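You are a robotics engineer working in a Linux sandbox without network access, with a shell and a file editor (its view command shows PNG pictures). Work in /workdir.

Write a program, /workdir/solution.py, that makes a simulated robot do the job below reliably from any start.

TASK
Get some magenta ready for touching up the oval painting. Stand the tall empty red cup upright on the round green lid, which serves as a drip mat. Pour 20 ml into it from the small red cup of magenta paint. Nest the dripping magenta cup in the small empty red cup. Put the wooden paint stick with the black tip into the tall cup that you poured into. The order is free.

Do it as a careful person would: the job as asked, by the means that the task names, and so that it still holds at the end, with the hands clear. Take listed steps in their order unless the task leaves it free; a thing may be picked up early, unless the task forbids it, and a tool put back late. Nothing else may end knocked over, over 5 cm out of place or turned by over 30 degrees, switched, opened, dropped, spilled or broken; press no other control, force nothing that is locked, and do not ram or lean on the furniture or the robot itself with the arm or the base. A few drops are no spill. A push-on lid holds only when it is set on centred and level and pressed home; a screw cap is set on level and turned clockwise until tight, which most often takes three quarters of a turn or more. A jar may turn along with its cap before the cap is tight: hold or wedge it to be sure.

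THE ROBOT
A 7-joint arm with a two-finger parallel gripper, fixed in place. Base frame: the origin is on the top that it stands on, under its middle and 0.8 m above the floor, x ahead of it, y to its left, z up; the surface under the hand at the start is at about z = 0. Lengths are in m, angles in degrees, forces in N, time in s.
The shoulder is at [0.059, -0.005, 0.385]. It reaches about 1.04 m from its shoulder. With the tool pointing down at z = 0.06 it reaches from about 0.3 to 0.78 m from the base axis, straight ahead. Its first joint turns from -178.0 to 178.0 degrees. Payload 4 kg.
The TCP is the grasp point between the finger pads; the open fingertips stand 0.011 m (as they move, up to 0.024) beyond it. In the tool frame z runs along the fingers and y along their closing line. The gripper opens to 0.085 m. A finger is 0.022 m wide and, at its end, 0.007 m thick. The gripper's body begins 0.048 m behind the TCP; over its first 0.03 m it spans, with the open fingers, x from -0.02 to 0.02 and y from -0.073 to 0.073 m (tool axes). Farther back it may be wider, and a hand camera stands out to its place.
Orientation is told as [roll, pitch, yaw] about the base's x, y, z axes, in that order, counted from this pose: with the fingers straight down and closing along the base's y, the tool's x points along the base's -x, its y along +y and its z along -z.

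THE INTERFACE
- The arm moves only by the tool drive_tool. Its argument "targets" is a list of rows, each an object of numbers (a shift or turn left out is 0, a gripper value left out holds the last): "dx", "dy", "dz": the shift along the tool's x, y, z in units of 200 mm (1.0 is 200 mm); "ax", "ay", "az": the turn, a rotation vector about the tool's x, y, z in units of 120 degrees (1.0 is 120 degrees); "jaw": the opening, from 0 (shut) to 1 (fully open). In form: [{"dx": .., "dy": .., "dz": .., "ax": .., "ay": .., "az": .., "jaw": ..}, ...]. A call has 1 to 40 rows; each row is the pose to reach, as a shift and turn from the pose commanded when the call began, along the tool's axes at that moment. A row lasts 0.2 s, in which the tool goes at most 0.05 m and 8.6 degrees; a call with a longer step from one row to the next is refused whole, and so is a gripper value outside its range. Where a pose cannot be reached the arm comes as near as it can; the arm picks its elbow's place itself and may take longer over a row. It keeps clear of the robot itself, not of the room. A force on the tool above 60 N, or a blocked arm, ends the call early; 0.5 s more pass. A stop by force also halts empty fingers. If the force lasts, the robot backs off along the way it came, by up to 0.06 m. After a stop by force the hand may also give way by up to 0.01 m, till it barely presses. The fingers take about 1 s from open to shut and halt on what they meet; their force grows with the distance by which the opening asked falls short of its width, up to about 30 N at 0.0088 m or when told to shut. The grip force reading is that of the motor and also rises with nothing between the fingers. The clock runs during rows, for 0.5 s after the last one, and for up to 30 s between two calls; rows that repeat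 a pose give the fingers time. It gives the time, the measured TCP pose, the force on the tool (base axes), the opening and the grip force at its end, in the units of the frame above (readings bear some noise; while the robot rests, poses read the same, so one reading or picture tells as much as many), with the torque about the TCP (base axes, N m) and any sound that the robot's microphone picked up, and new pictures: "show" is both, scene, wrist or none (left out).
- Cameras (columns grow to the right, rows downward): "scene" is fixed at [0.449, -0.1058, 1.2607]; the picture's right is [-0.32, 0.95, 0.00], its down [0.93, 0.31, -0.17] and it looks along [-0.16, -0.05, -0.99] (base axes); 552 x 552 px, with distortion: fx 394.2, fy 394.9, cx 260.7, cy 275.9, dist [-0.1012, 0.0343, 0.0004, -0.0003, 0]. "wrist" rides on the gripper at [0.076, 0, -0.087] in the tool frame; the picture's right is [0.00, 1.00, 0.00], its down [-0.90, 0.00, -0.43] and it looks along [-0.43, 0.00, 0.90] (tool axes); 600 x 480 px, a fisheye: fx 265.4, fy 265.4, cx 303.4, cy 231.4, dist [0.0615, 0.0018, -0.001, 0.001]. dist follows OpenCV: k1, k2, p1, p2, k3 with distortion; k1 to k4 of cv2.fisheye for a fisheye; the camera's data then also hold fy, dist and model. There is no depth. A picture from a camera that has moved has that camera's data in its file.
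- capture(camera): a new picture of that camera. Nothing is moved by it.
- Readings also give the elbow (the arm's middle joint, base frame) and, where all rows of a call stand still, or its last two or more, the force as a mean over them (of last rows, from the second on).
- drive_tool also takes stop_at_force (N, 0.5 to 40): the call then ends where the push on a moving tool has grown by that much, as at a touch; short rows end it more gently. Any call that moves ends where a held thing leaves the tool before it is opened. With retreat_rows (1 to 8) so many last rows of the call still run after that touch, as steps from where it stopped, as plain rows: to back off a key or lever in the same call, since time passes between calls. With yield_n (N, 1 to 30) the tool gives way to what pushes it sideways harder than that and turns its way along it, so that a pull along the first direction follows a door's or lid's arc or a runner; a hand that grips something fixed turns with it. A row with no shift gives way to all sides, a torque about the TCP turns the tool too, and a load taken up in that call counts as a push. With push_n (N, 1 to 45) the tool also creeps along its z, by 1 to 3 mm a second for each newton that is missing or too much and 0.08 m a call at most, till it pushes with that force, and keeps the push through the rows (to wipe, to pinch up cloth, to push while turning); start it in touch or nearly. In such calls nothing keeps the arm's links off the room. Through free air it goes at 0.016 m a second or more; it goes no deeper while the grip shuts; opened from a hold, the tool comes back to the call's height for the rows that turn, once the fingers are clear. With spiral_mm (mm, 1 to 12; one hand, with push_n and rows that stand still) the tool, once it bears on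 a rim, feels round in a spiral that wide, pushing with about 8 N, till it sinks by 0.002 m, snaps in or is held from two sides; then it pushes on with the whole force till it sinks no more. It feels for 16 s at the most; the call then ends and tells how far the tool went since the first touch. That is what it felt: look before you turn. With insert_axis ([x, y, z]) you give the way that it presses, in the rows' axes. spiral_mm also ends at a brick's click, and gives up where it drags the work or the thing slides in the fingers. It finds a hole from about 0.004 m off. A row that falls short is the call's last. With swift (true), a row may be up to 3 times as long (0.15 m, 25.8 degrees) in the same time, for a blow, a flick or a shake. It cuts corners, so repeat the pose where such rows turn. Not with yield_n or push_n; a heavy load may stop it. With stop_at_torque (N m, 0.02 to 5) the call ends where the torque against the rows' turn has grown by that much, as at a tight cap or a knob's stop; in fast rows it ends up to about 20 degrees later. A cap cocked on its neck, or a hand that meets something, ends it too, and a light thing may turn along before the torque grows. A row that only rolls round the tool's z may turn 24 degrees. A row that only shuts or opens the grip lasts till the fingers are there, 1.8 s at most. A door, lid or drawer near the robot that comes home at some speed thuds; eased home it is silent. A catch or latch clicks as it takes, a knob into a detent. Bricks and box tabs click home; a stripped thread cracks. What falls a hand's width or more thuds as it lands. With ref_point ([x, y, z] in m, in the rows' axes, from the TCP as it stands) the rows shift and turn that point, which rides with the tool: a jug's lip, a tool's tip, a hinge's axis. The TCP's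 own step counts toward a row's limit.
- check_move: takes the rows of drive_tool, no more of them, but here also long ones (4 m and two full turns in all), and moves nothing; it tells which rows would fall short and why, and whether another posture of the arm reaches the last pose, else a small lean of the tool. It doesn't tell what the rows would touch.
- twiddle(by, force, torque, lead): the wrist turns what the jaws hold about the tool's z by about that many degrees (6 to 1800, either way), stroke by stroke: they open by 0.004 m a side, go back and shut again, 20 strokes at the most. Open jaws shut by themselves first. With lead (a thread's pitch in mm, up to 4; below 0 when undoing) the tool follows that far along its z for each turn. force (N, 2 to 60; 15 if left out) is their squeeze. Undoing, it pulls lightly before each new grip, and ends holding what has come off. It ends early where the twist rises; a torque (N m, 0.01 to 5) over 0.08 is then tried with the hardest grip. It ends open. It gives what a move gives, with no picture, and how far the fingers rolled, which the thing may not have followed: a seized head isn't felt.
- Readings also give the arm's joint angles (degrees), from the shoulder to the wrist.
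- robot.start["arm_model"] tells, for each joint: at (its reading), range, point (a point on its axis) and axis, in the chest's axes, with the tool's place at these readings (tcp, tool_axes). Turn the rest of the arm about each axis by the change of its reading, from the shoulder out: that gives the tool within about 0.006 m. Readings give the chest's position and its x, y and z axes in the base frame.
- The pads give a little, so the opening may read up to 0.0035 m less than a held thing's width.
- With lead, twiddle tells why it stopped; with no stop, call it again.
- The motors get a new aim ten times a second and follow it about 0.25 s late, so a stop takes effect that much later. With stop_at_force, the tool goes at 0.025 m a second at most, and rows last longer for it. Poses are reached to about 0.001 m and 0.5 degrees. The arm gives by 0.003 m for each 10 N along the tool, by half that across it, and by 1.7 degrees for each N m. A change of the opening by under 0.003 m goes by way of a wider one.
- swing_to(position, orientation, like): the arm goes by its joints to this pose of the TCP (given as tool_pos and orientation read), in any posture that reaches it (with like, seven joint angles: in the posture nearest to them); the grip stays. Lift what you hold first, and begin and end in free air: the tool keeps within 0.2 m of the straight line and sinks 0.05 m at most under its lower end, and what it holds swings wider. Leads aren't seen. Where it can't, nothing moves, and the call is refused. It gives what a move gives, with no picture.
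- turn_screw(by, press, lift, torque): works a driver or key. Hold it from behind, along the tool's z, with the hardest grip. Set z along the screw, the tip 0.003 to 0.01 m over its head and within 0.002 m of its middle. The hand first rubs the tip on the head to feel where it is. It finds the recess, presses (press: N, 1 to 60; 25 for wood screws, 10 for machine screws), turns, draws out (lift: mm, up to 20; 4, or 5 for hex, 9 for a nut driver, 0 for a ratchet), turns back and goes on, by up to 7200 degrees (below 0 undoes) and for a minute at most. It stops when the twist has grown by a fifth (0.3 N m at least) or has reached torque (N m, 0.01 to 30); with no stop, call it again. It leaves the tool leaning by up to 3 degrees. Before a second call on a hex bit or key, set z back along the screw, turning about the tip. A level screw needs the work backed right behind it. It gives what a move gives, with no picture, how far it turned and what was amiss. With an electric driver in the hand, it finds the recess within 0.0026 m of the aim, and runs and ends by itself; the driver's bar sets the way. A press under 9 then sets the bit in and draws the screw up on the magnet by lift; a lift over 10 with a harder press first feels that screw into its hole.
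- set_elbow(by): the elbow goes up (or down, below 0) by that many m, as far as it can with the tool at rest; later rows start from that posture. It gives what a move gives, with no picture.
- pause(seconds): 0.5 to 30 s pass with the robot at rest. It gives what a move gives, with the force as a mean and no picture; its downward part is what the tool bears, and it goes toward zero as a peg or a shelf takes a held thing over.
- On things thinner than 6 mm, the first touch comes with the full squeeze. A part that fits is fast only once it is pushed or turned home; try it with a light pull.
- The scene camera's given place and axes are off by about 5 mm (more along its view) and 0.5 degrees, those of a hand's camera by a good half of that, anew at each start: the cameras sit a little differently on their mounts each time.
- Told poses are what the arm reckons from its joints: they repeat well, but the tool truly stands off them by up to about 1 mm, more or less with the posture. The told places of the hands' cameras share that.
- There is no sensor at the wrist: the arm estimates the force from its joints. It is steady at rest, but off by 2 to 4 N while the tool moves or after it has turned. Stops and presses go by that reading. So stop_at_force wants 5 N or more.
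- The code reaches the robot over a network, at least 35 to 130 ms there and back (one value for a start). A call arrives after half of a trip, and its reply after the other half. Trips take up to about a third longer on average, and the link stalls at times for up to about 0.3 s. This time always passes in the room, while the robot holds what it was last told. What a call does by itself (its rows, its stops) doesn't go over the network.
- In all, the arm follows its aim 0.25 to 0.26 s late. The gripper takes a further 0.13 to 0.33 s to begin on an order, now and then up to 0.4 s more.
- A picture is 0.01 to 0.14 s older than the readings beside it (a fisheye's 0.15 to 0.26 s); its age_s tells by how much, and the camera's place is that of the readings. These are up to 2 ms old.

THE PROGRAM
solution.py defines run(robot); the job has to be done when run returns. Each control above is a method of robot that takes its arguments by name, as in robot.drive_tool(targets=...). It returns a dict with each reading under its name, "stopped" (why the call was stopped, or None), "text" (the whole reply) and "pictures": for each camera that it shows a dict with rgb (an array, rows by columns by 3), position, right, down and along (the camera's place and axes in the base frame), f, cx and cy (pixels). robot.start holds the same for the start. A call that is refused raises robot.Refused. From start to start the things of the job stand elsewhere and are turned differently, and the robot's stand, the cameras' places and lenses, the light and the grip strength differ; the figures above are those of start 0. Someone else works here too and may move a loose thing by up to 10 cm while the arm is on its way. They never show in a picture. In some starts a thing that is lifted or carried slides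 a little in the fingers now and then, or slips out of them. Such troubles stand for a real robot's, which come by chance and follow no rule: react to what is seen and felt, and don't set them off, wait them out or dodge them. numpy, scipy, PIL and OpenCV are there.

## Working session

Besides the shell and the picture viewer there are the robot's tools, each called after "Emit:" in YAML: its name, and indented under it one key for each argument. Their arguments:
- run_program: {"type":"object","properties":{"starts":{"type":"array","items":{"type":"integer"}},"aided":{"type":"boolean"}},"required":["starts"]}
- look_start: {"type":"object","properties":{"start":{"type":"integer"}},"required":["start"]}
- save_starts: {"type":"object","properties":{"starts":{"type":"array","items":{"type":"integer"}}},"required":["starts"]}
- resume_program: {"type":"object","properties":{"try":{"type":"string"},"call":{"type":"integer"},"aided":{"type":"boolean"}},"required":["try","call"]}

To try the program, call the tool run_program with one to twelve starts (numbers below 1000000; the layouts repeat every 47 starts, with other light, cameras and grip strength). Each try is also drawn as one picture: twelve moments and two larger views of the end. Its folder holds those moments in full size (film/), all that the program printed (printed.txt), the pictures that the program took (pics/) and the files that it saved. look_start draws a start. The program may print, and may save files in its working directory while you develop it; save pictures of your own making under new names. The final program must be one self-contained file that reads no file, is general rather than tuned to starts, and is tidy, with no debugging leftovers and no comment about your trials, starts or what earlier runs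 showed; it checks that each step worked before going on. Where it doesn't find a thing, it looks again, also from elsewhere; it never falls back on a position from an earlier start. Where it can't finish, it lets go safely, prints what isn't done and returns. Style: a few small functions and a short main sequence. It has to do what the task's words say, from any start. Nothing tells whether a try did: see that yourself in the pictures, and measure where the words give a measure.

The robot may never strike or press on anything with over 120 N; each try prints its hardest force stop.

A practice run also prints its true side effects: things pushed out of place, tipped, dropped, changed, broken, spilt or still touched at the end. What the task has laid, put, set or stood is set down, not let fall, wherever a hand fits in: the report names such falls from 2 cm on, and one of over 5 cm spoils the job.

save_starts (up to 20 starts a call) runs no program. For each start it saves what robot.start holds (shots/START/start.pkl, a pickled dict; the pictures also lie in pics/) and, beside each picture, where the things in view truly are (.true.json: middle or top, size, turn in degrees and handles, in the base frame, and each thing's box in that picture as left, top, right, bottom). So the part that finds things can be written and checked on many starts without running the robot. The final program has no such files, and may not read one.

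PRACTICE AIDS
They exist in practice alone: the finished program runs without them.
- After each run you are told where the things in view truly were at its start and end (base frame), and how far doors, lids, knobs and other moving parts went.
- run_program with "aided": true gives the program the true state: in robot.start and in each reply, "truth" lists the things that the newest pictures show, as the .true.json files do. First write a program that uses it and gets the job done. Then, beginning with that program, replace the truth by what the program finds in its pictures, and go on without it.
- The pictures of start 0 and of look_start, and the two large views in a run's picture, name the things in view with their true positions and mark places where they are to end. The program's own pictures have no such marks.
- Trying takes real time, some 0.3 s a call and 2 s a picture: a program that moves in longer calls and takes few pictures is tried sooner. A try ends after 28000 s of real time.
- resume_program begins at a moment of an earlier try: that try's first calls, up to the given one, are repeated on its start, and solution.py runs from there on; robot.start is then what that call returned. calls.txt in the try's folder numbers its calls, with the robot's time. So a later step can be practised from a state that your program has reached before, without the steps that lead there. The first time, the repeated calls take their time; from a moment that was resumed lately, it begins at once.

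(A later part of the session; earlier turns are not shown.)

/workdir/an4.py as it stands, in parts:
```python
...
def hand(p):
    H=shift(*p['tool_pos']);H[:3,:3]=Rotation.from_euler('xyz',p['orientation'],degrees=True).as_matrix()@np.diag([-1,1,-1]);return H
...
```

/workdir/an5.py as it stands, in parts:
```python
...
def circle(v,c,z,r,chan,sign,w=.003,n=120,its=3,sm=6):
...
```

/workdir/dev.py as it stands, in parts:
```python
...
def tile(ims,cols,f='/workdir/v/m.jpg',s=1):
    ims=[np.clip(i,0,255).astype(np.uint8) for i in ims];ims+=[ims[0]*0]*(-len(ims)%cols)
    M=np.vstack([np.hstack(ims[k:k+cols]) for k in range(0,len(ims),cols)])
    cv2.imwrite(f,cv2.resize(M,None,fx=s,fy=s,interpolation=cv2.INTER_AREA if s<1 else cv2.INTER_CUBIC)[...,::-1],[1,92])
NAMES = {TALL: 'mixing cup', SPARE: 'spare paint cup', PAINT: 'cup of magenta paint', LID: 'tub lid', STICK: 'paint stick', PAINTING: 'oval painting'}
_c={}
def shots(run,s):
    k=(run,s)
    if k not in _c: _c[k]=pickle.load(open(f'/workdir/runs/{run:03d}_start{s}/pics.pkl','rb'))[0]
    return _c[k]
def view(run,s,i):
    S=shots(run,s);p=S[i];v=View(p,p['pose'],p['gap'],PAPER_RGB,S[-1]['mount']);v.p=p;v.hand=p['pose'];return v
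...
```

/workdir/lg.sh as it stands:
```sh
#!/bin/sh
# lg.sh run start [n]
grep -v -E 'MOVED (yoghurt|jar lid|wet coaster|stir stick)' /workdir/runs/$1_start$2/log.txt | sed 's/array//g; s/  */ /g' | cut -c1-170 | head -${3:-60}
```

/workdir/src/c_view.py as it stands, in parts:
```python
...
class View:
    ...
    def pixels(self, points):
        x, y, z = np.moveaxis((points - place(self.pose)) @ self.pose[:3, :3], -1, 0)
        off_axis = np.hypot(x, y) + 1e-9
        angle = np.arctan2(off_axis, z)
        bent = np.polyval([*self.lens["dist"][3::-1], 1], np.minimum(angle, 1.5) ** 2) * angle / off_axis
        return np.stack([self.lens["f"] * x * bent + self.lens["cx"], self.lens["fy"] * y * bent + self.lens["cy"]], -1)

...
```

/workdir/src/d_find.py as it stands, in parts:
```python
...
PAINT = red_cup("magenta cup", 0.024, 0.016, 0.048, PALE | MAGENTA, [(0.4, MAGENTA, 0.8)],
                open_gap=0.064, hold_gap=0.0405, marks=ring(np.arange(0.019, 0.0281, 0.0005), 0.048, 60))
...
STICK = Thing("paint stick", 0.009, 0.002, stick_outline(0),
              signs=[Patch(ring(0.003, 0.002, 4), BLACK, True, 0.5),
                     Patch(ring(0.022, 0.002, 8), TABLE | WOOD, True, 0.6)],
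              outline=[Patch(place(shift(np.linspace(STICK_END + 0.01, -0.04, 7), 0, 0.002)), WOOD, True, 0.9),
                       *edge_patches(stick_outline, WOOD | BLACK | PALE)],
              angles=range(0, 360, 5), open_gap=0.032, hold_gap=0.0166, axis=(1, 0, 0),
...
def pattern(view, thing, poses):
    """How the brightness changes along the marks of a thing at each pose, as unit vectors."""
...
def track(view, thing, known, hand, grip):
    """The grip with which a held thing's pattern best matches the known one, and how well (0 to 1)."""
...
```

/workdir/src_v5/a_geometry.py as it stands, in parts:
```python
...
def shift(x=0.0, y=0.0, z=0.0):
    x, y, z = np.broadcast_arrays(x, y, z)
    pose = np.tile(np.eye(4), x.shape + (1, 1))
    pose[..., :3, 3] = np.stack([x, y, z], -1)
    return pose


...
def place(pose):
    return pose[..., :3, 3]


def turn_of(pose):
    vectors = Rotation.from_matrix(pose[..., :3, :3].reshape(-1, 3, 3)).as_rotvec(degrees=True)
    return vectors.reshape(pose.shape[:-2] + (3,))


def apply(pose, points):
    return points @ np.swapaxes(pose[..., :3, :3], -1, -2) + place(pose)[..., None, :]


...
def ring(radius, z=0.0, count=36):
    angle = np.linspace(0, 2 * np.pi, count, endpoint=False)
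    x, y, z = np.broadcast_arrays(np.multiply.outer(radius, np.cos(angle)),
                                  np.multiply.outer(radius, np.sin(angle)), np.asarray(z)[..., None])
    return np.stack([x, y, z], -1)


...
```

View /workdir/v/m.jpg

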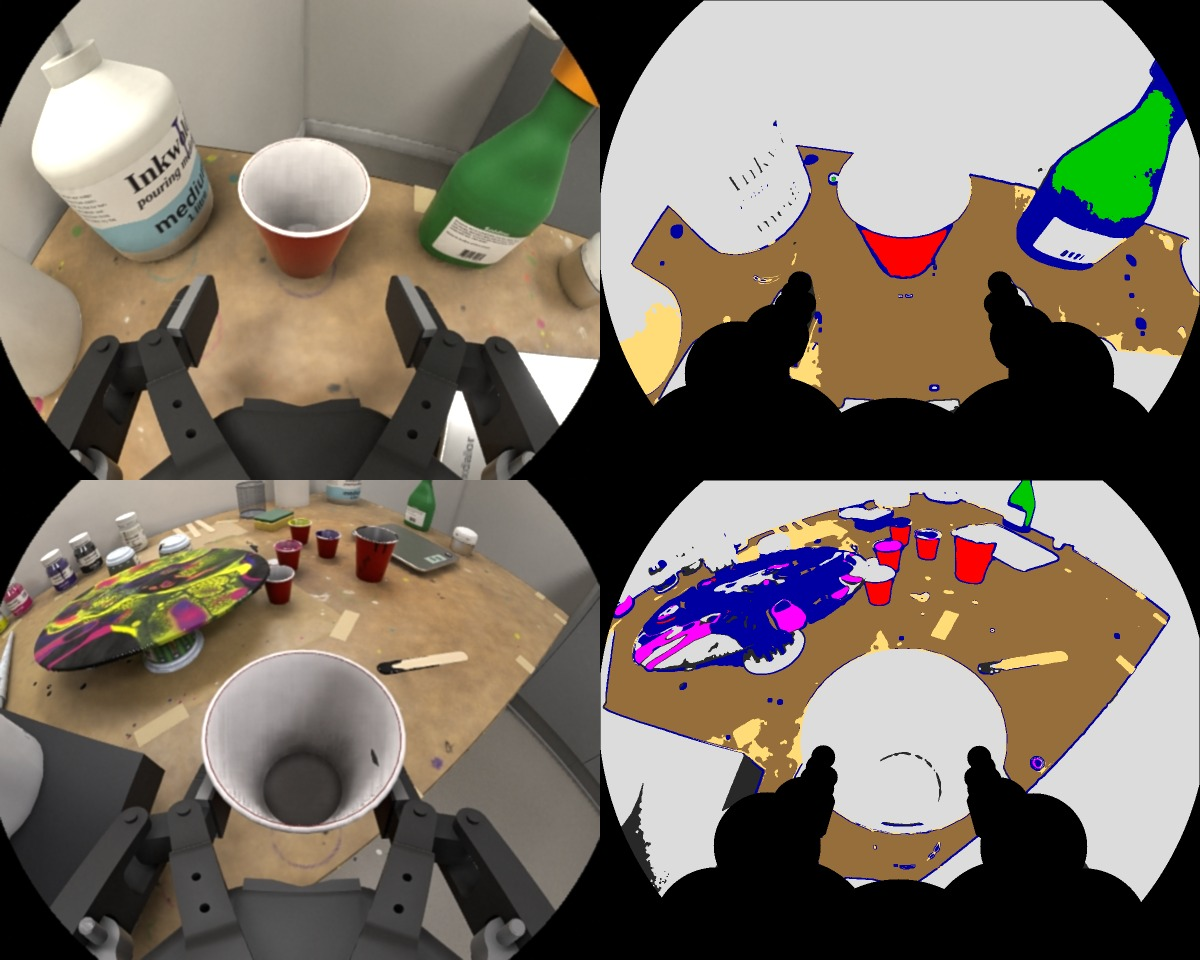

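```bash
cd /workdir && ./lg.sh 047 83 200 | sed -n 24,75p; echo; ./lg.sh 047 16 200 | grep -A32 volume | cut -c1-150
```

```text
 153.0 search magenta cup pic 24 0.88 (([-0.5, -0.9, 0. ]), 0)
 163.3 approach #0/61 cost 0.87 swivel -30 tilt 0 q [-18 44 4 100 -5 35 -26] 
 163.3 confirm magenta cup pic 25 True 0.85 (([-0.6, -1.3, 0. ]), 0)
 165.1 confirm magenta cup pic 26 True 0.88 (([-0.8, -0.8, 0. ]), 0)
 171.8 took magenta cup 0.044 12.5 real 28s
 175.1 hold magenta cup pic 28 gap 0.044 track 0.69 [ 0.5 -0.5 0.3] [ 0.1 -1.9 0.2] err (([-0. , -0.3, 0.2]), 0) nom 2 
 184.9 approach #0/72 cost 0.00 swivel -44 tilt 64 q [ -1 51 1 73 -2 58 -28] spin
 184.9 hold magenta cup pic 29 gap 0.044 track 0.63 [-0.5 0.3 0.8] [ 0.2 -0.7 0. ] err (([ 0.9, -1.2, 0.7]), 2) nom 1 
 184.9 confirm tall cup pic 29 True 0.98 (([-0.2, -1.6, -0.5]), 0)
 190.0 hold magenta cup pic 30 gap 0.044 track 0.62 [ 0.5 0.1 -0.1] [-0.1 0.2 -0.2] err (([ 0.6, -0.9, 0.1]), 2) nom 0 
 190.0 confirm tall cup pic 30 True 0.92 (([-0.6, -1.2, -0.5]), 0)
 210.9 tipped 57
 222.6 hold magenta cup pic 32 gap 0.044 track 0.62 [-0.1 -0.4 -1. ] [ 0.1 1. -0.1] err (([-0.3, -0.7, 0.1]), 2) nom 1 
 222.6 confirm tall cup pic 32 True 0.98 (([-0.1, -3.4, -0.5]), 0)
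 222.6 volume pic 32 16.39033520288432
 229.1 approach #0/72 cost 0.00 swivel -44 tilt 65 q [ -3 51 -2 74 1 57 -29] spin
 229.1 hold magenta cup pic 33 gap 0.044 track 0.60 [0.1 0.4 0.7] [ 0.3 -1.2 0.8] err (([ 0.3, -1.1, 0.7]), 1) nom 1 
 229.1 confirm tall cup pic 33 True 0.98 (([-0.4, -1.7, -0.5]), 0)
 234.3 hold magenta cup pic 34 gap 0.044 track 0.60 [ 0.1 0.1 -0. ] [-0.2 0.2 0. ] err (([ 0.6, -0.6, 0.4]), 2) nom 0 
 234.3 confirm tall cup pic 34 True 0.83 (([-0.5, -1.5, -0.5]), 0)
 255.4 tipped 62
 267.4 hold magenta cup pic 36 gap 0.0436 track 0.58 [-0. -0.2 -1.5] [ 0.3 2.2 -1. ] err (([-0.3, -0.9, -0.2]), 2) nom 2 
 267.4 confirm tall cup pic 36 True 0.98 (([-0.6, -1.6, -0.5]), 0)
 267.4 volume pic 36 19.903953822474826
 276.4 approach #0/72 cost 0.19 swivel 4 tilt -0 q [-40 15 -6 129 2 37 3] 
 276.4 track 0.49 [0.3 0.1 1.3] [ 4. -1.6 -0.5]
 276.4 check_hold TROUBLE the magenta cup sits askew in the fingers
 293.5 released
 301.3 unwind
 306.3 search small empty cup pic 39 0.92 (([-0.1, -0.8, 0. ]), 0)
 312.8 search magenta cup pic 41 0.84 (([-0.6, -0.1, 0. ]), 0)
 321.3 approach #0/97 cost 0.60 swivel -23 tilt 10 q [ -6 40 15 116 -19 17 -5] 
 321.3 confirm magenta cup pic 42 True 0.87 (([-0.8, -0.9, 0. ]), 0)
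 323.2 confirm magenta cup pic 43 True 0.82 (([-0.7, -1. , 0. ]), 0)
 330.1 took magenta cup 0.0448 16.1 real 25s
 333.0 hold magenta cup pic 45 gap 0.0448 track 0.95 [-0. 0.1 0.1] [-0.1 0.1 -0.1] err (([0.5, 0.6, 0.1]), 0) nom 0 
 340.3 approach #0/70 cost 0.17 swivel 38 tilt 10 q [-59 13 -9 132 -12 28 60] 
 340.3 hold magenta cup pic 46 gap 0.0448 track 0.77 [-0.2 -0.4 0.1] [ 0. -0.8 0.2] err (([0.3, 0.3, 0.2]), 0) nom 1 
 340.3 confirm small empty cup pic 46 True 0.98 (([-0.8, -0.9, 0. ]), 0)
 350.3 stop: stopped in row 16: the force on the tool changed by as much as was ask [0.3789, -0.2101, 0.0782]
 355.8 released
 355.8 confirm magenta cup pic 47 True 0.69 (([-2.5, -0.6, -3. ]), 0)
 363.0 search paint stick pic 49 0.85 (([-0.1, -1.3, -1. ]), 0)
 366.5 unwind
 375.7 approach #0/8 cost 0.13 swivel 95 tilt 15 q [-45 46 -27 125 18 16 80] 
 375.7 confirm paint stick pic 50 True 0.93 (([ 0.2, -1.8, -1. ]), 0)
 377.5 confirm paint stick pic 51 True 0.91 (([ 0.4, -1.1, -1. ]), 0)
 382.9 stop: stopped in row 9: the force on the tool changed by as much as was aske [0.4066, -0.0554, 0.0252]
 387.8 took paint stick 0.0184 4.2 real 27s
 390.7 hold paint stick pic 53 gap 0.0184 track 0.98 [ 0.6 -0.7 -0.6] [-1.7 -0.4 -0.3] err (([-0.7, -0.7, -0.9]), 0) nom 2 
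 407.2 approach #0/78 cost 0.02 swivel -74 tilt -52 q [ -2 51 9 56 -28 74 -83] 
 407.2 hold paint stick pic 54 gap 0.0184 track 0.70 [-0.6 1.2 -1.7] [2.9 0. 1.3] err (([ 0.4, 1.4, -2.5]), 35) nom 34 

 279.9 volume pic 44 20.13232693814914
 291.1 approach #0/72 cost 0.39 swivel -70 tilt 9 q [ -1 29 10 127 12 22 -91] 
 291.1 hold magenta cup pic 45 gap 0.0447 track 0.79 [-0.8 0.3 -0.4] [ 0.4 -0.3 0.8] err (([ 0.3, -2.5, -0.6]), 0) nom 1 
 291.1 confirm small empty cup pic 45 True 0.98 (([ 0.1, -0.2, 0. ]), 0)
 300.1 stop: stopped in row 12: the force on the tool changed by as much as was ask [0.3929, -0.1697, 0.0897]
 302.2 MOVED spare paint cup [0.393, -0.167, 0.026] -> [0.393, -0.172, 0.024] tilt 0
 305.8 approach #0/72 cost 0.46 swivel -71 tilt 9 q [ -1 29 11 127 9 22 -89] 
 305.8 hold magenta cup pic 46 gap 0.0447 track 0.61 [-0.4 0.3 1.3] [1.5 4.3 0.2] err (([ 0.2, -4.4, -0.2]), 9) nom 5 
 305.8 confirm small empty cup pic 46 True 0.97 (([-0.3, 0.6, 0. ]), 0)
 314.1 stop: stopped in row 10: the force on the tool changed by as much as was ask [0.3924, -0.1699, 0.0953]
 319.7 approach #0/72 cost 0.41 swivel -74 tilt 13 q [ 9 30 20 129 10 18 -93] 
 319.7 hold magenta cup pic 47 gap 0.0447 track 0.70 [ 0.1 -0.2 0.1] [0.5 3.3 0.3] err (([ 0.3, -3.8, 0.1]), 8) nom 3 
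 319.7 confirm small empty cup pic 47 True 0.98 (([-0.5, 0.6, 0. ]), 0)
 327.8 MOVED spare paint cup [0.393, -0.172, 0.024] -> [0.393, -0.168, 0.025] tilt 2
 327.8 stop: stopped in row 10: the force on the tool changed by as much as was ask [0.3923, -0.1704, 0.0944]
 333.3 approach #0/68 cost 0.42 swivel -76 tilt 17 q [ 18 31 27 131 10 16 -95] 
 333.3 hold magenta cup pic 48 gap 0.0447 track 0.74 [ 0.2 0.1 -0.3] [ 2.5 10. 1.2] err (([-0.5, -1.7, -0. ]), 10) nom 10 SLID
 333.3 confirm small empty cup pic 48 True 0.98 (([-0.8, -0.2, 0. ]), 0)
 339.2 approach #0/68 cost 0.55 swivel -86 tilt 27 q [ 37 38 41 133 13 13 -109] 
 339.2 hold magenta cup pic 49 gap 0.0447 track 0.72 [ 0.3 0.2 -0.7] [-2. 1. -0.9] err (([ 0.8, -0.9, -1.1]), 4) nom 2 
 339.2 confirm small empty cup pic 49 True 0.98 (([-0.1, -0.2, 0. ]), 0)
 348.8 stop: stopped in row 17: the force on the tool changed by as much as was ask [0.3926, -0.1679, 0.0773]
 354.1 released
 354.1 confirm magenta cup pic 50 True 0.75 (([-0.6, -0.9, -3. ]), 0)
 360.6 search paint stick pic 52 0.62 (([ 3.8, 0.3, -1. ]), 0)
 364.3 unwind
 372.2 approach #0/8 cost 0.47 swivel -90 tilt -15 q [-48 46 0 111 -33 28 -58] 
 372.2 confirm paint stick pic 53 True 0.62 (([ 0.5, 0. , -1. ]), 0)
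 373.9 confirm paint stick pic 54 True 0.63 (([ 0.2, 1.3, -1. ]), 0)
 379.4 stop: stopped in row 10: the force on the tool changed by as much as was ask [0.4093, -0.2471, 0.0261]
 384.1 took paint stick 0.0185 4.4 real 27s
 385.8 stop: stopped in row 5: the held thing left the tool; the commanded pose is [0.4091, -0.2477, 0.0456]
 390.9 released
```

```bash
cd /workdir && cat > t28.py <<'EOF'
exec(open('dev.py').read())
ims=[]
for a in sys.argv[1:]:
    run,s,i=map(int,a.split(','))
    v=view(run,s,i); S=shots(run,s)
    g=next(p['grip'] for p in S[i+1:] if p['grip'] is not None)
    P=v.hand@inv(g)
    c=v.pixels(place(P@shift(z=.048))).astype(int)
    im=cv2.resize(v.rgb[c[1]-90:c[1]+70,c[0]-80:c[0]+80],None,fx=2,fy=2,interpolation=cv2.INTER_CUBIC)
    for q in (v.pixels(apply(P,ring(.024,.048,24)))-c+[80,90])*2+.5: cv2.circle(im,tuple(q.astype(int).tolist()),1,(0,255,0),-1)
    cv2.putText(im,a,(4,16),0,.6,(255,255,0),1); ims.append(im)
tile(ims,5)
EOF
python3 t28.py 47,83,27 47,83,28 47,83,29 47,83,32 47,83,37 47,16,45 47,16,46 47,16,47 47,16,48 47,16,49;  ./lg.sh 047 16 200 | grep -B12 volume | cut -c1-150
```

```text
 218.1 confirm magenta cup pic 37 True 0.76 (([ 0.7, -2.2, 0. ]), 0)
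 219.9 confirm magenta cup pic 38 True 0.81 (([ 0.8, -2.3, 0. ]), 0)
 226.5 took magenta cup 0.0447 18.2 real 31s
 229.3 hold magenta cup pic 40 gap 0.0447 track 0.93 [ 0. -0.3 -0. ] [ 0.5 -0.2 0.1] err (([ 1.1, -0.9, -0.2]), 0) nom 1 
 245.0 approach #0/68 cost 0.01 swivel 36 tilt -56 q [-109 28 -29 135 10 20 73] 
 245.0 hold magenta cup pic 41 gap 0.0447 track 0.87 [0.5 0.1 0.4] [ 0.3 -0.8 -0.3] err (([ 1.2, -0.8, -0.5]), 1) nom 1 
 245.0 confirm tall cup pic 41 True 0.98 (([-0.5, -2. , -0.5]), 0)
 248.7 hold magenta cup pic 42 gap 0.0447 track 0.87 [-0.6 0.1 0.1] [-0.1 -0. -0. ] err (([ 1.1, -1.2, -0.7]), 1) nom 0 
 248.7 confirm tall cup pic 42 True 0.93 (([ 2.2, -1.5, -0.5]), 0)
 268.9 tipped 61
 279.9 hold magenta cup pic 44 gap 0.0447 track 0.86 [ 0.1 -0.2 -0.3] [-0.2 0.3 -0. ] err (([ 0.7, -1.1, -0.6]), 1) nom 1 
 279.9 confirm tall cup pic 44 True 0.98 (([-0.3, -2.9, -0.5]), 0)
 279.9 volume pic 44 20.13232693814914
```

View /workdir/v/m.jpg

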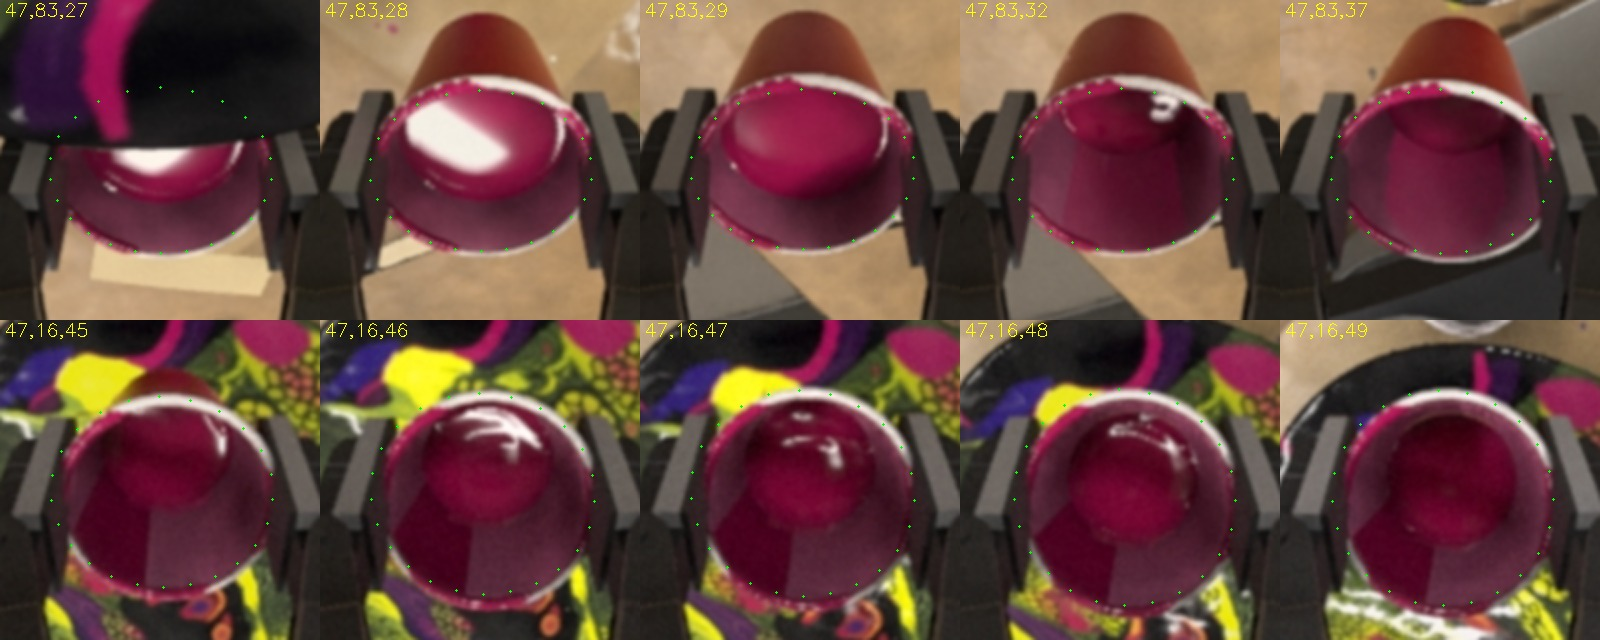

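```bash
cd /workdir && cat > t29.py <<'EOF'
exec(open('dev.py').read())
import re
for d in sorted(glob.glob('runs/047_start*')):
    run,s=int(d[5:8]),int(d.split('start')[1]); S=shots(run,s)
    for th in (PAINT,STICK):
        ref=None; o=[]
        for i,p in enumerate(S):
            if p['held']!=th.name: ref=None; continue
            v=view(run,s,i); t=p['truth'][NAMES[th]]
            if ref is None:
                g=p['grip']; ref=pattern(v,th,(v.hand@inv(g))[None])[0]; n=0; o.append('REF'); continue
            if 40<t['tilt']<140 and th is PAINT: continue
            un=pattern(v,th,(v.hand@inv(g))[None])[0]@ref
            g2,sc=track(v,th,ref,v.hand,g); ch=inv(g)@g2
            P=v.hand@inv(g); nom=np.degrees(np.arccos(min(P[2,2],1)))
            o.append('%d: %.2f>%.2f %.1fmm %.1fd true%+.0f'%(i,un,sc,norm(place(ch))*1e3,norm(turn_of(ch)),min(t['tilt'],180-t['tilt'])-nom))
            n+=1
            if n==1: ref=pattern(v,th,(v.hand@inv(g))[None])[0]
        print(s,th.name[:3],' | '.join(o))
    _c.clear()
EOF
time python3 t29.py
```

```text
10 mag REF | 30: 0.64>0.66 0.2mm 0.9d true+0 | 31: 0.58>0.88 1.2mm 0.3d true-0 | 32: 0.73>0.86 1.1mm 0.4d true+0 | 34: 0.83>0.87 0.7mm 0.3d true+0 | 35: 0.85>0.88 0.2mm 0.1d true+0
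10 pai REF | 42: 0.96>0.99 0.3mm 0.8d true+1 | 43: 0.23>0.97 2.4mm 1.2d true-0
13 mag REF | 28: 0.56>0.69 0.9mm 2.7d true-0 | 29: 0.81>0.85 0.7mm 0.5d true+0 | 30: 0.81>0.83 0.3mm 0.8d true-0 | 32: 0.79>0.85 0.4mm 0.4d true+0 | 33: 0.71>0.81 1.1mm 1.3d true+0 | 34: 0.54>0.81 1.4mm 1.2d true-0 | 36: 0.77>0.83 1.1mm 1.1d true-0 | 37: 0.87>0.92 0.4mm 0.3d true-0
13 pai REF | 44: 0.95>0.99 0.8mm 0.8d true+0 | 45: 0.96>0.99 2.2mm 0.3d true+0
14 mag REF | 28: 0.90>0.93 0.3mm 0.2d true-0 | 29: 0.77>0.88 0.5mm 0.1d true-0 | 30: 0.43>0.90 0.8mm 0.1d true-0 | 32: 0.68>0.85 0.7mm 0.2d true-0 | 33: 0.51>0.84 0.7mm 0.2d true-0
14 pai REF | 40: 0.86>0.97 1.7mm 1.6d true+0 | 41: 0.41>0.51 2.4mm 2.0d true+0
16 mag REF | 40: 0.87>0.93 0.3mm 0.5d true-0 | 41: 0.73>0.84 0.6mm 1.0d true+0 | 42: 0.80>0.84 0.4mm 0.8d true-0 | 44: 0.82>0.83 0.2mm 0.7d true+0 | 45: 0.58>0.77 0.8mm 0.7d true-0 | 46: 0.28>0.61 1.5mm 5.0d true+8 | 47: 0.38>0.71 1.0mm 11.1d true+4 | 48: 0.36>0.71 1.0mm 17.7d true+3 | 49: 0.31>0.66 1.1mm 17.8d true-14
16 pai REF | REF | 61: 0.40>0.99 0.5mm 0.8d true-0 | 62: 0.89>0.99 0.9mm 0.6d true-0
26 mag REF | 40: 0.88>0.93 0.2mm 0.1d true+0 | 41: 0.82>0.84 0.3mm 0.2d true-0 | 42: 0.69>0.81 0.6mm 0.5d true-0 | 44: 0.67>0.86 0.7mm 0.1d true-1 | 45: 0.64>0.77 0.3mm 2.8d true+3
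26 pai REF | 52: 0.87>0.97 0.6mm 1.1d true-0 | 53: 0.03>0.72 0.4mm 5.0d true+8 | 54: 0.02>0.74 3.7mm 10.3d true+11
38 mag 
38 pai 
39 mag REF | 40: 0.86>0.88 0.2mm 0.4d true+0 | 41: 0.50>0.72 0.7mm 0.9d true+0 | 42: 0.71>0.78 0.5mm 0.5d true-0 | 44: 0.56>0.76 0.8mm 0.5d true+0 | 45: 0.74>0.85 0.4mm 0.5d true-0
39 pai REF | 52: 0.89>0.97 1.4mm 2.0d true-0 | 53: 0.51>0.64 3.4mm 2.7d true+0
41 mag REF | 28: 0.74>0.97 0.6mm 0.1d true+1 | 29: -0.02>0.78 2.1mm 4.0d true+5 | 30: -0.07>0.77 2.0mm 3.7d true-2 | 32: -0.03>0.78 2.0mm 4.0d true+5 | 33: 0.08>0.77 1.8mm 3.5d true-5
41 pai REF | 44: 0.05>0.21 4.6mm 1.5d true+4
63 mag REF | 40: 0.90>0.93 0.6mm 1.0d true+0 | 41: 0.83>0.85 1.1mm 1.0d true-0 | 42: 0.81>0.85 0.8mm 1.0d true-0 | 44: 0.75>0.85 0.6mm 0.9d true-0 | 45: 0.56>0.76 0.8mm 1.0d true+0
63 pai REF | 56: 0.44>0.99 0.7mm 1.4d true-0 | 57: 0.50>0.92 1.9mm 1.9d true+0
79 mag REF | 28: 0.92>0.96 0.2mm 0.1d true+0 | 29: 0.34>0.80 1.1mm 0.5d true-0 | 30: 0.35>0.80 1.0mm 0.5d true+1 | 32: 0.35>0.81 1.1mm 0.4d true-0 | 33: 0.72>0.89 0.5mm 0.2d true+1
79 pai 
83 mag REF | 28: 0.56>0.69 0.8mm 1.9d true-0 | 29: 0.81>0.87 0.8mm 0.5d true+0 | 30: 0.71>0.86 0.7mm 0.5d true-1 | 32: 0.78>0.79 0.1mm 0.1d true-0 | 33: 0.72>0.79 0.3mm 0.2d true-0 | 34: 0.69>0.80 0.4mm 0.2d true-0 | 36: 0.71>0.78 0.6mm 1.3d true+0 | 37: 0.44>0.67 0.5mm 4.0d true+3 | REF | 45: 0.93>0.95 0.2mm 0.1d true-0 | 46: 0.69>0.82 0.5mm 0.9d true-0
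83 pai REF | 53: 0.91>0.98 1.1mm 1.8d true-0 | 54: 0.50>0.69 3.5mm 1.3d true+0
84 mag REF | 44: 0.95>0.96 0.1mm 0.1d true+0 | 45: 0.69>0.80 0.4mm 0.9d true-0 | 46: 0.62>0.82 1.0mm 0.9d true+0 | 48: 0.54>0.67 0.5mm 0.7d true-1 | 49: 0.62>0.72 0.6mm 0.9d true-1
84 pai 
real	2m19.969s
user	3m5.241s
sys	0m33.862s
```

```bash
cd /workdir && cat t8.py; cat lay.py; ls *.pkl; ls runs | cut -d_ -f1 | uniq -c | tr '\n' ' '
```

```text
from dev import *
class FakeArm: gap=.085
def mk(f):
    V,T=load(f);b=Bench(FakeArm());b.clutter=Clutter(V[:10])
    for th in (PAINTING,TALL,PAINT,SPARE,LID,STICK): b.search_table(th,V[:10])
    for v in V[10:]: b.clutter.carve(v)
    return b,V,T
def hmap(b,T,S):
    C=b.clutter;H=np.zeros(C.table.shape);ij=np.round((S[:,:2]-C.cells[0,0,0,:2])/.01).astype(int);np.maximum.at(H,tuple(ij.T),S[:,2])
    im=cv2.applyColorMap((np.clip(H/.27,0,1)*255).astype(np.uint8),cv2.COLORMAP_TURBO)[...,::-1].copy();im[(H==0)]=255;im[(H==0)&~C.table]=180
    im=cv2.resize(im,None,fx=3,fy=3,interpolation=cv2.INTER_NEAREST)
    for n,t in T.items(): cv2.circle(im,(int((t['centre'][1]+1.005)*300),int((t['centre'][0]+.305)*300)),int(min(t.get('size',[0,0])[:2])*150),(255,0,255) if 'mix' in n else (0,0,0),1)
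    return im
def fmt(r): return '%5.2f/%4.0f/%-2d'%(r[0][0],swivel(r[0][1].way_in[-1]),len(r)) if r else '     -       '
if __name__=='__main__':
    ims=[]
    for f in sorted(glob.glob(sys.argv[1])):
        b,V,T=mk(f);print(f);t=time.time()
        ims.append(hmap(b,T,b.room().tree.data))
        def show(th,grips,jobs):
            room=b.room(th);R=[ranked(room,th,taking_moves(b,th,g),True) for g,_ in grips]
            grips=[g for g,r in zip(grips,R) if r or th is not STICK];R=[r for r in R if r or th is not STICK]
            print(' take',*map(fmt,R))
            for j in jobs: room=b.room(th,j.target);print(' job ',*[fmt(job_ranking(b,room,j,g)) for g,_ in grips])
        show(TALL,cradle_grips(),[STAND])
        b.poses[TALL]=b.poses[LID]@shift(z=.01)
        show(PAINT,rim_grips(-20,-10,0,10,20),[POUR,NEST])
        show(STICK,stick_grips(),[DIP]);print(' %.0fs'%(time.time()-t))
    tile(ims,3)
import json,pickle,numpy as np
def truth(s):
    T={}
    for c in('scene','wrist'):
        for t in json.load(open(f'/workdir/shots/{s}/pics/000_{c}.true.json'))['things']:
            T.setdefault(t['name'],t)
    return T
REF={'cup of black paint':(0.305,-0.185),'cup of purple paint':(0.32,-0.295),'cup of yellow paint':(0.325,-0.385),'oval painting':(0.682,-0.273),'medium jug':(-0.01,-0.62),'kitchen roll':(0.15,-0.685),'kitchen scale':(0.13,-0.24),'small spray bottle':(-0.05,-0.33),'sponge':(0.31,-0.524)}
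def bench(s):
    """R,t with base = R bench + t"""
    T=truth(s); n=[k for k in REF if k in T]
    A=np.array([REF[k] for k in n]);B=np.array([T[k]['centre'][:2] for k in n])
    a=A-A.mean(0);b=B-B.mean(0)
    th=np.arctan2((a[:,0]*b[:,1]-a[:,1]*b[:,0]).sum(),(a*b).sum())
    th=np.radians(np.round(np.degrees(th)/15)*15)
    R=np.array([[np.cos(th),-np.sin(th)],[np.sin(th),np.cos(th)]]);t=B.mean(0)-R@A.mean(0)
    return R,t,np.degrees(th),np.abs(A@R.T+t-B).max(),len(n)
def bpose(s):
    th,t=pickle.load(open('/workdir/benchposes.pkl','rb'))[s%47];a=np.radians(th)
    return np.array([[np.cos(a),-np.sin(a)],[np.sin(a),np.cos(a)]]),t,th,0,0
if __name__=='__main__':
    import cv2,collections
    O=collections.defaultdict(set)
    im=np.full((1300,1700,3),255,np.uint8)
    P=lambda p:(int((p[0]+0.3)*1000),int((0.4-p[1])*1000))
    for s in range(47):
        R,t,th,e,n=bpose(s);T=truth(s)
        b=R.T@(-t)
        print(s,round(th),np.round(b,3),round(e,4),n,end=' | ')
        cv2.circle(im,P(b),8,(0,0,0),-1);cv2.arrowedLine(im,P(b),P(b+R.T@[0.06,0]),(0,0,0),1)
        for k,v in T.items():
            c=R.T@(np.array(v['centre'][:2])-t)
            col={'mixing cup':(0,0,255),'tub lid':(0,150,0),'cup of magenta paint':(255,0,255),'spare paint cup':(255,100,0)}.get(k)
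            if col: cv2.circle(im,P(c),int(v['size'][1]*500),col,1);cv2.putText(im,str(s),(P(c)[0]-8,P(c)[1]+4),0,.4,col)
            elif k=='paint stick':
                a=np.radians(v['yaw']-th+90);d=0.075*np.array([np.cos(a),np.sin(a)]);cv2.line(im,P(c-d),P(c+d),(0,120,160),2);cv2.putText(im,str(s),P(c+d),0,.4,(0,120,160))
            else:
                O[k].add((round(c[0],2),round(c[1],2)))
                if k=='oval painting': cv2.ellipse(im,P(c),(193,125),-(v['yaw']-th),0,360,(0,0,0),1)
                elif 'size' in v: cv2.circle(im,P(c),int(min(v['size'][:2])*500),(90,90,90),2);cv2.putText(im,k,P(c),0,.4,(0,0,0))
    print(dict(O));cv2.imwrite('v/lay.png',im)
benchposes.pkl
stickcases.pkl
      1 002       1 005       1 006       1 007       1 008       1 009       3 010       6 012       1 013       1 014       2 015       2 016       1 017       6 018       4 019       1 020       6 021       4 022       5 023       1 024       7 025       7 026       3 027       2 028       5 029       6 030       4 031       4 032       4 033       1 034       4 035       6 036       1 037       1 038       1 039       6 040      12 041      12 042       9 043       6 044       5 045       9 046      12 047      10 048 
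```

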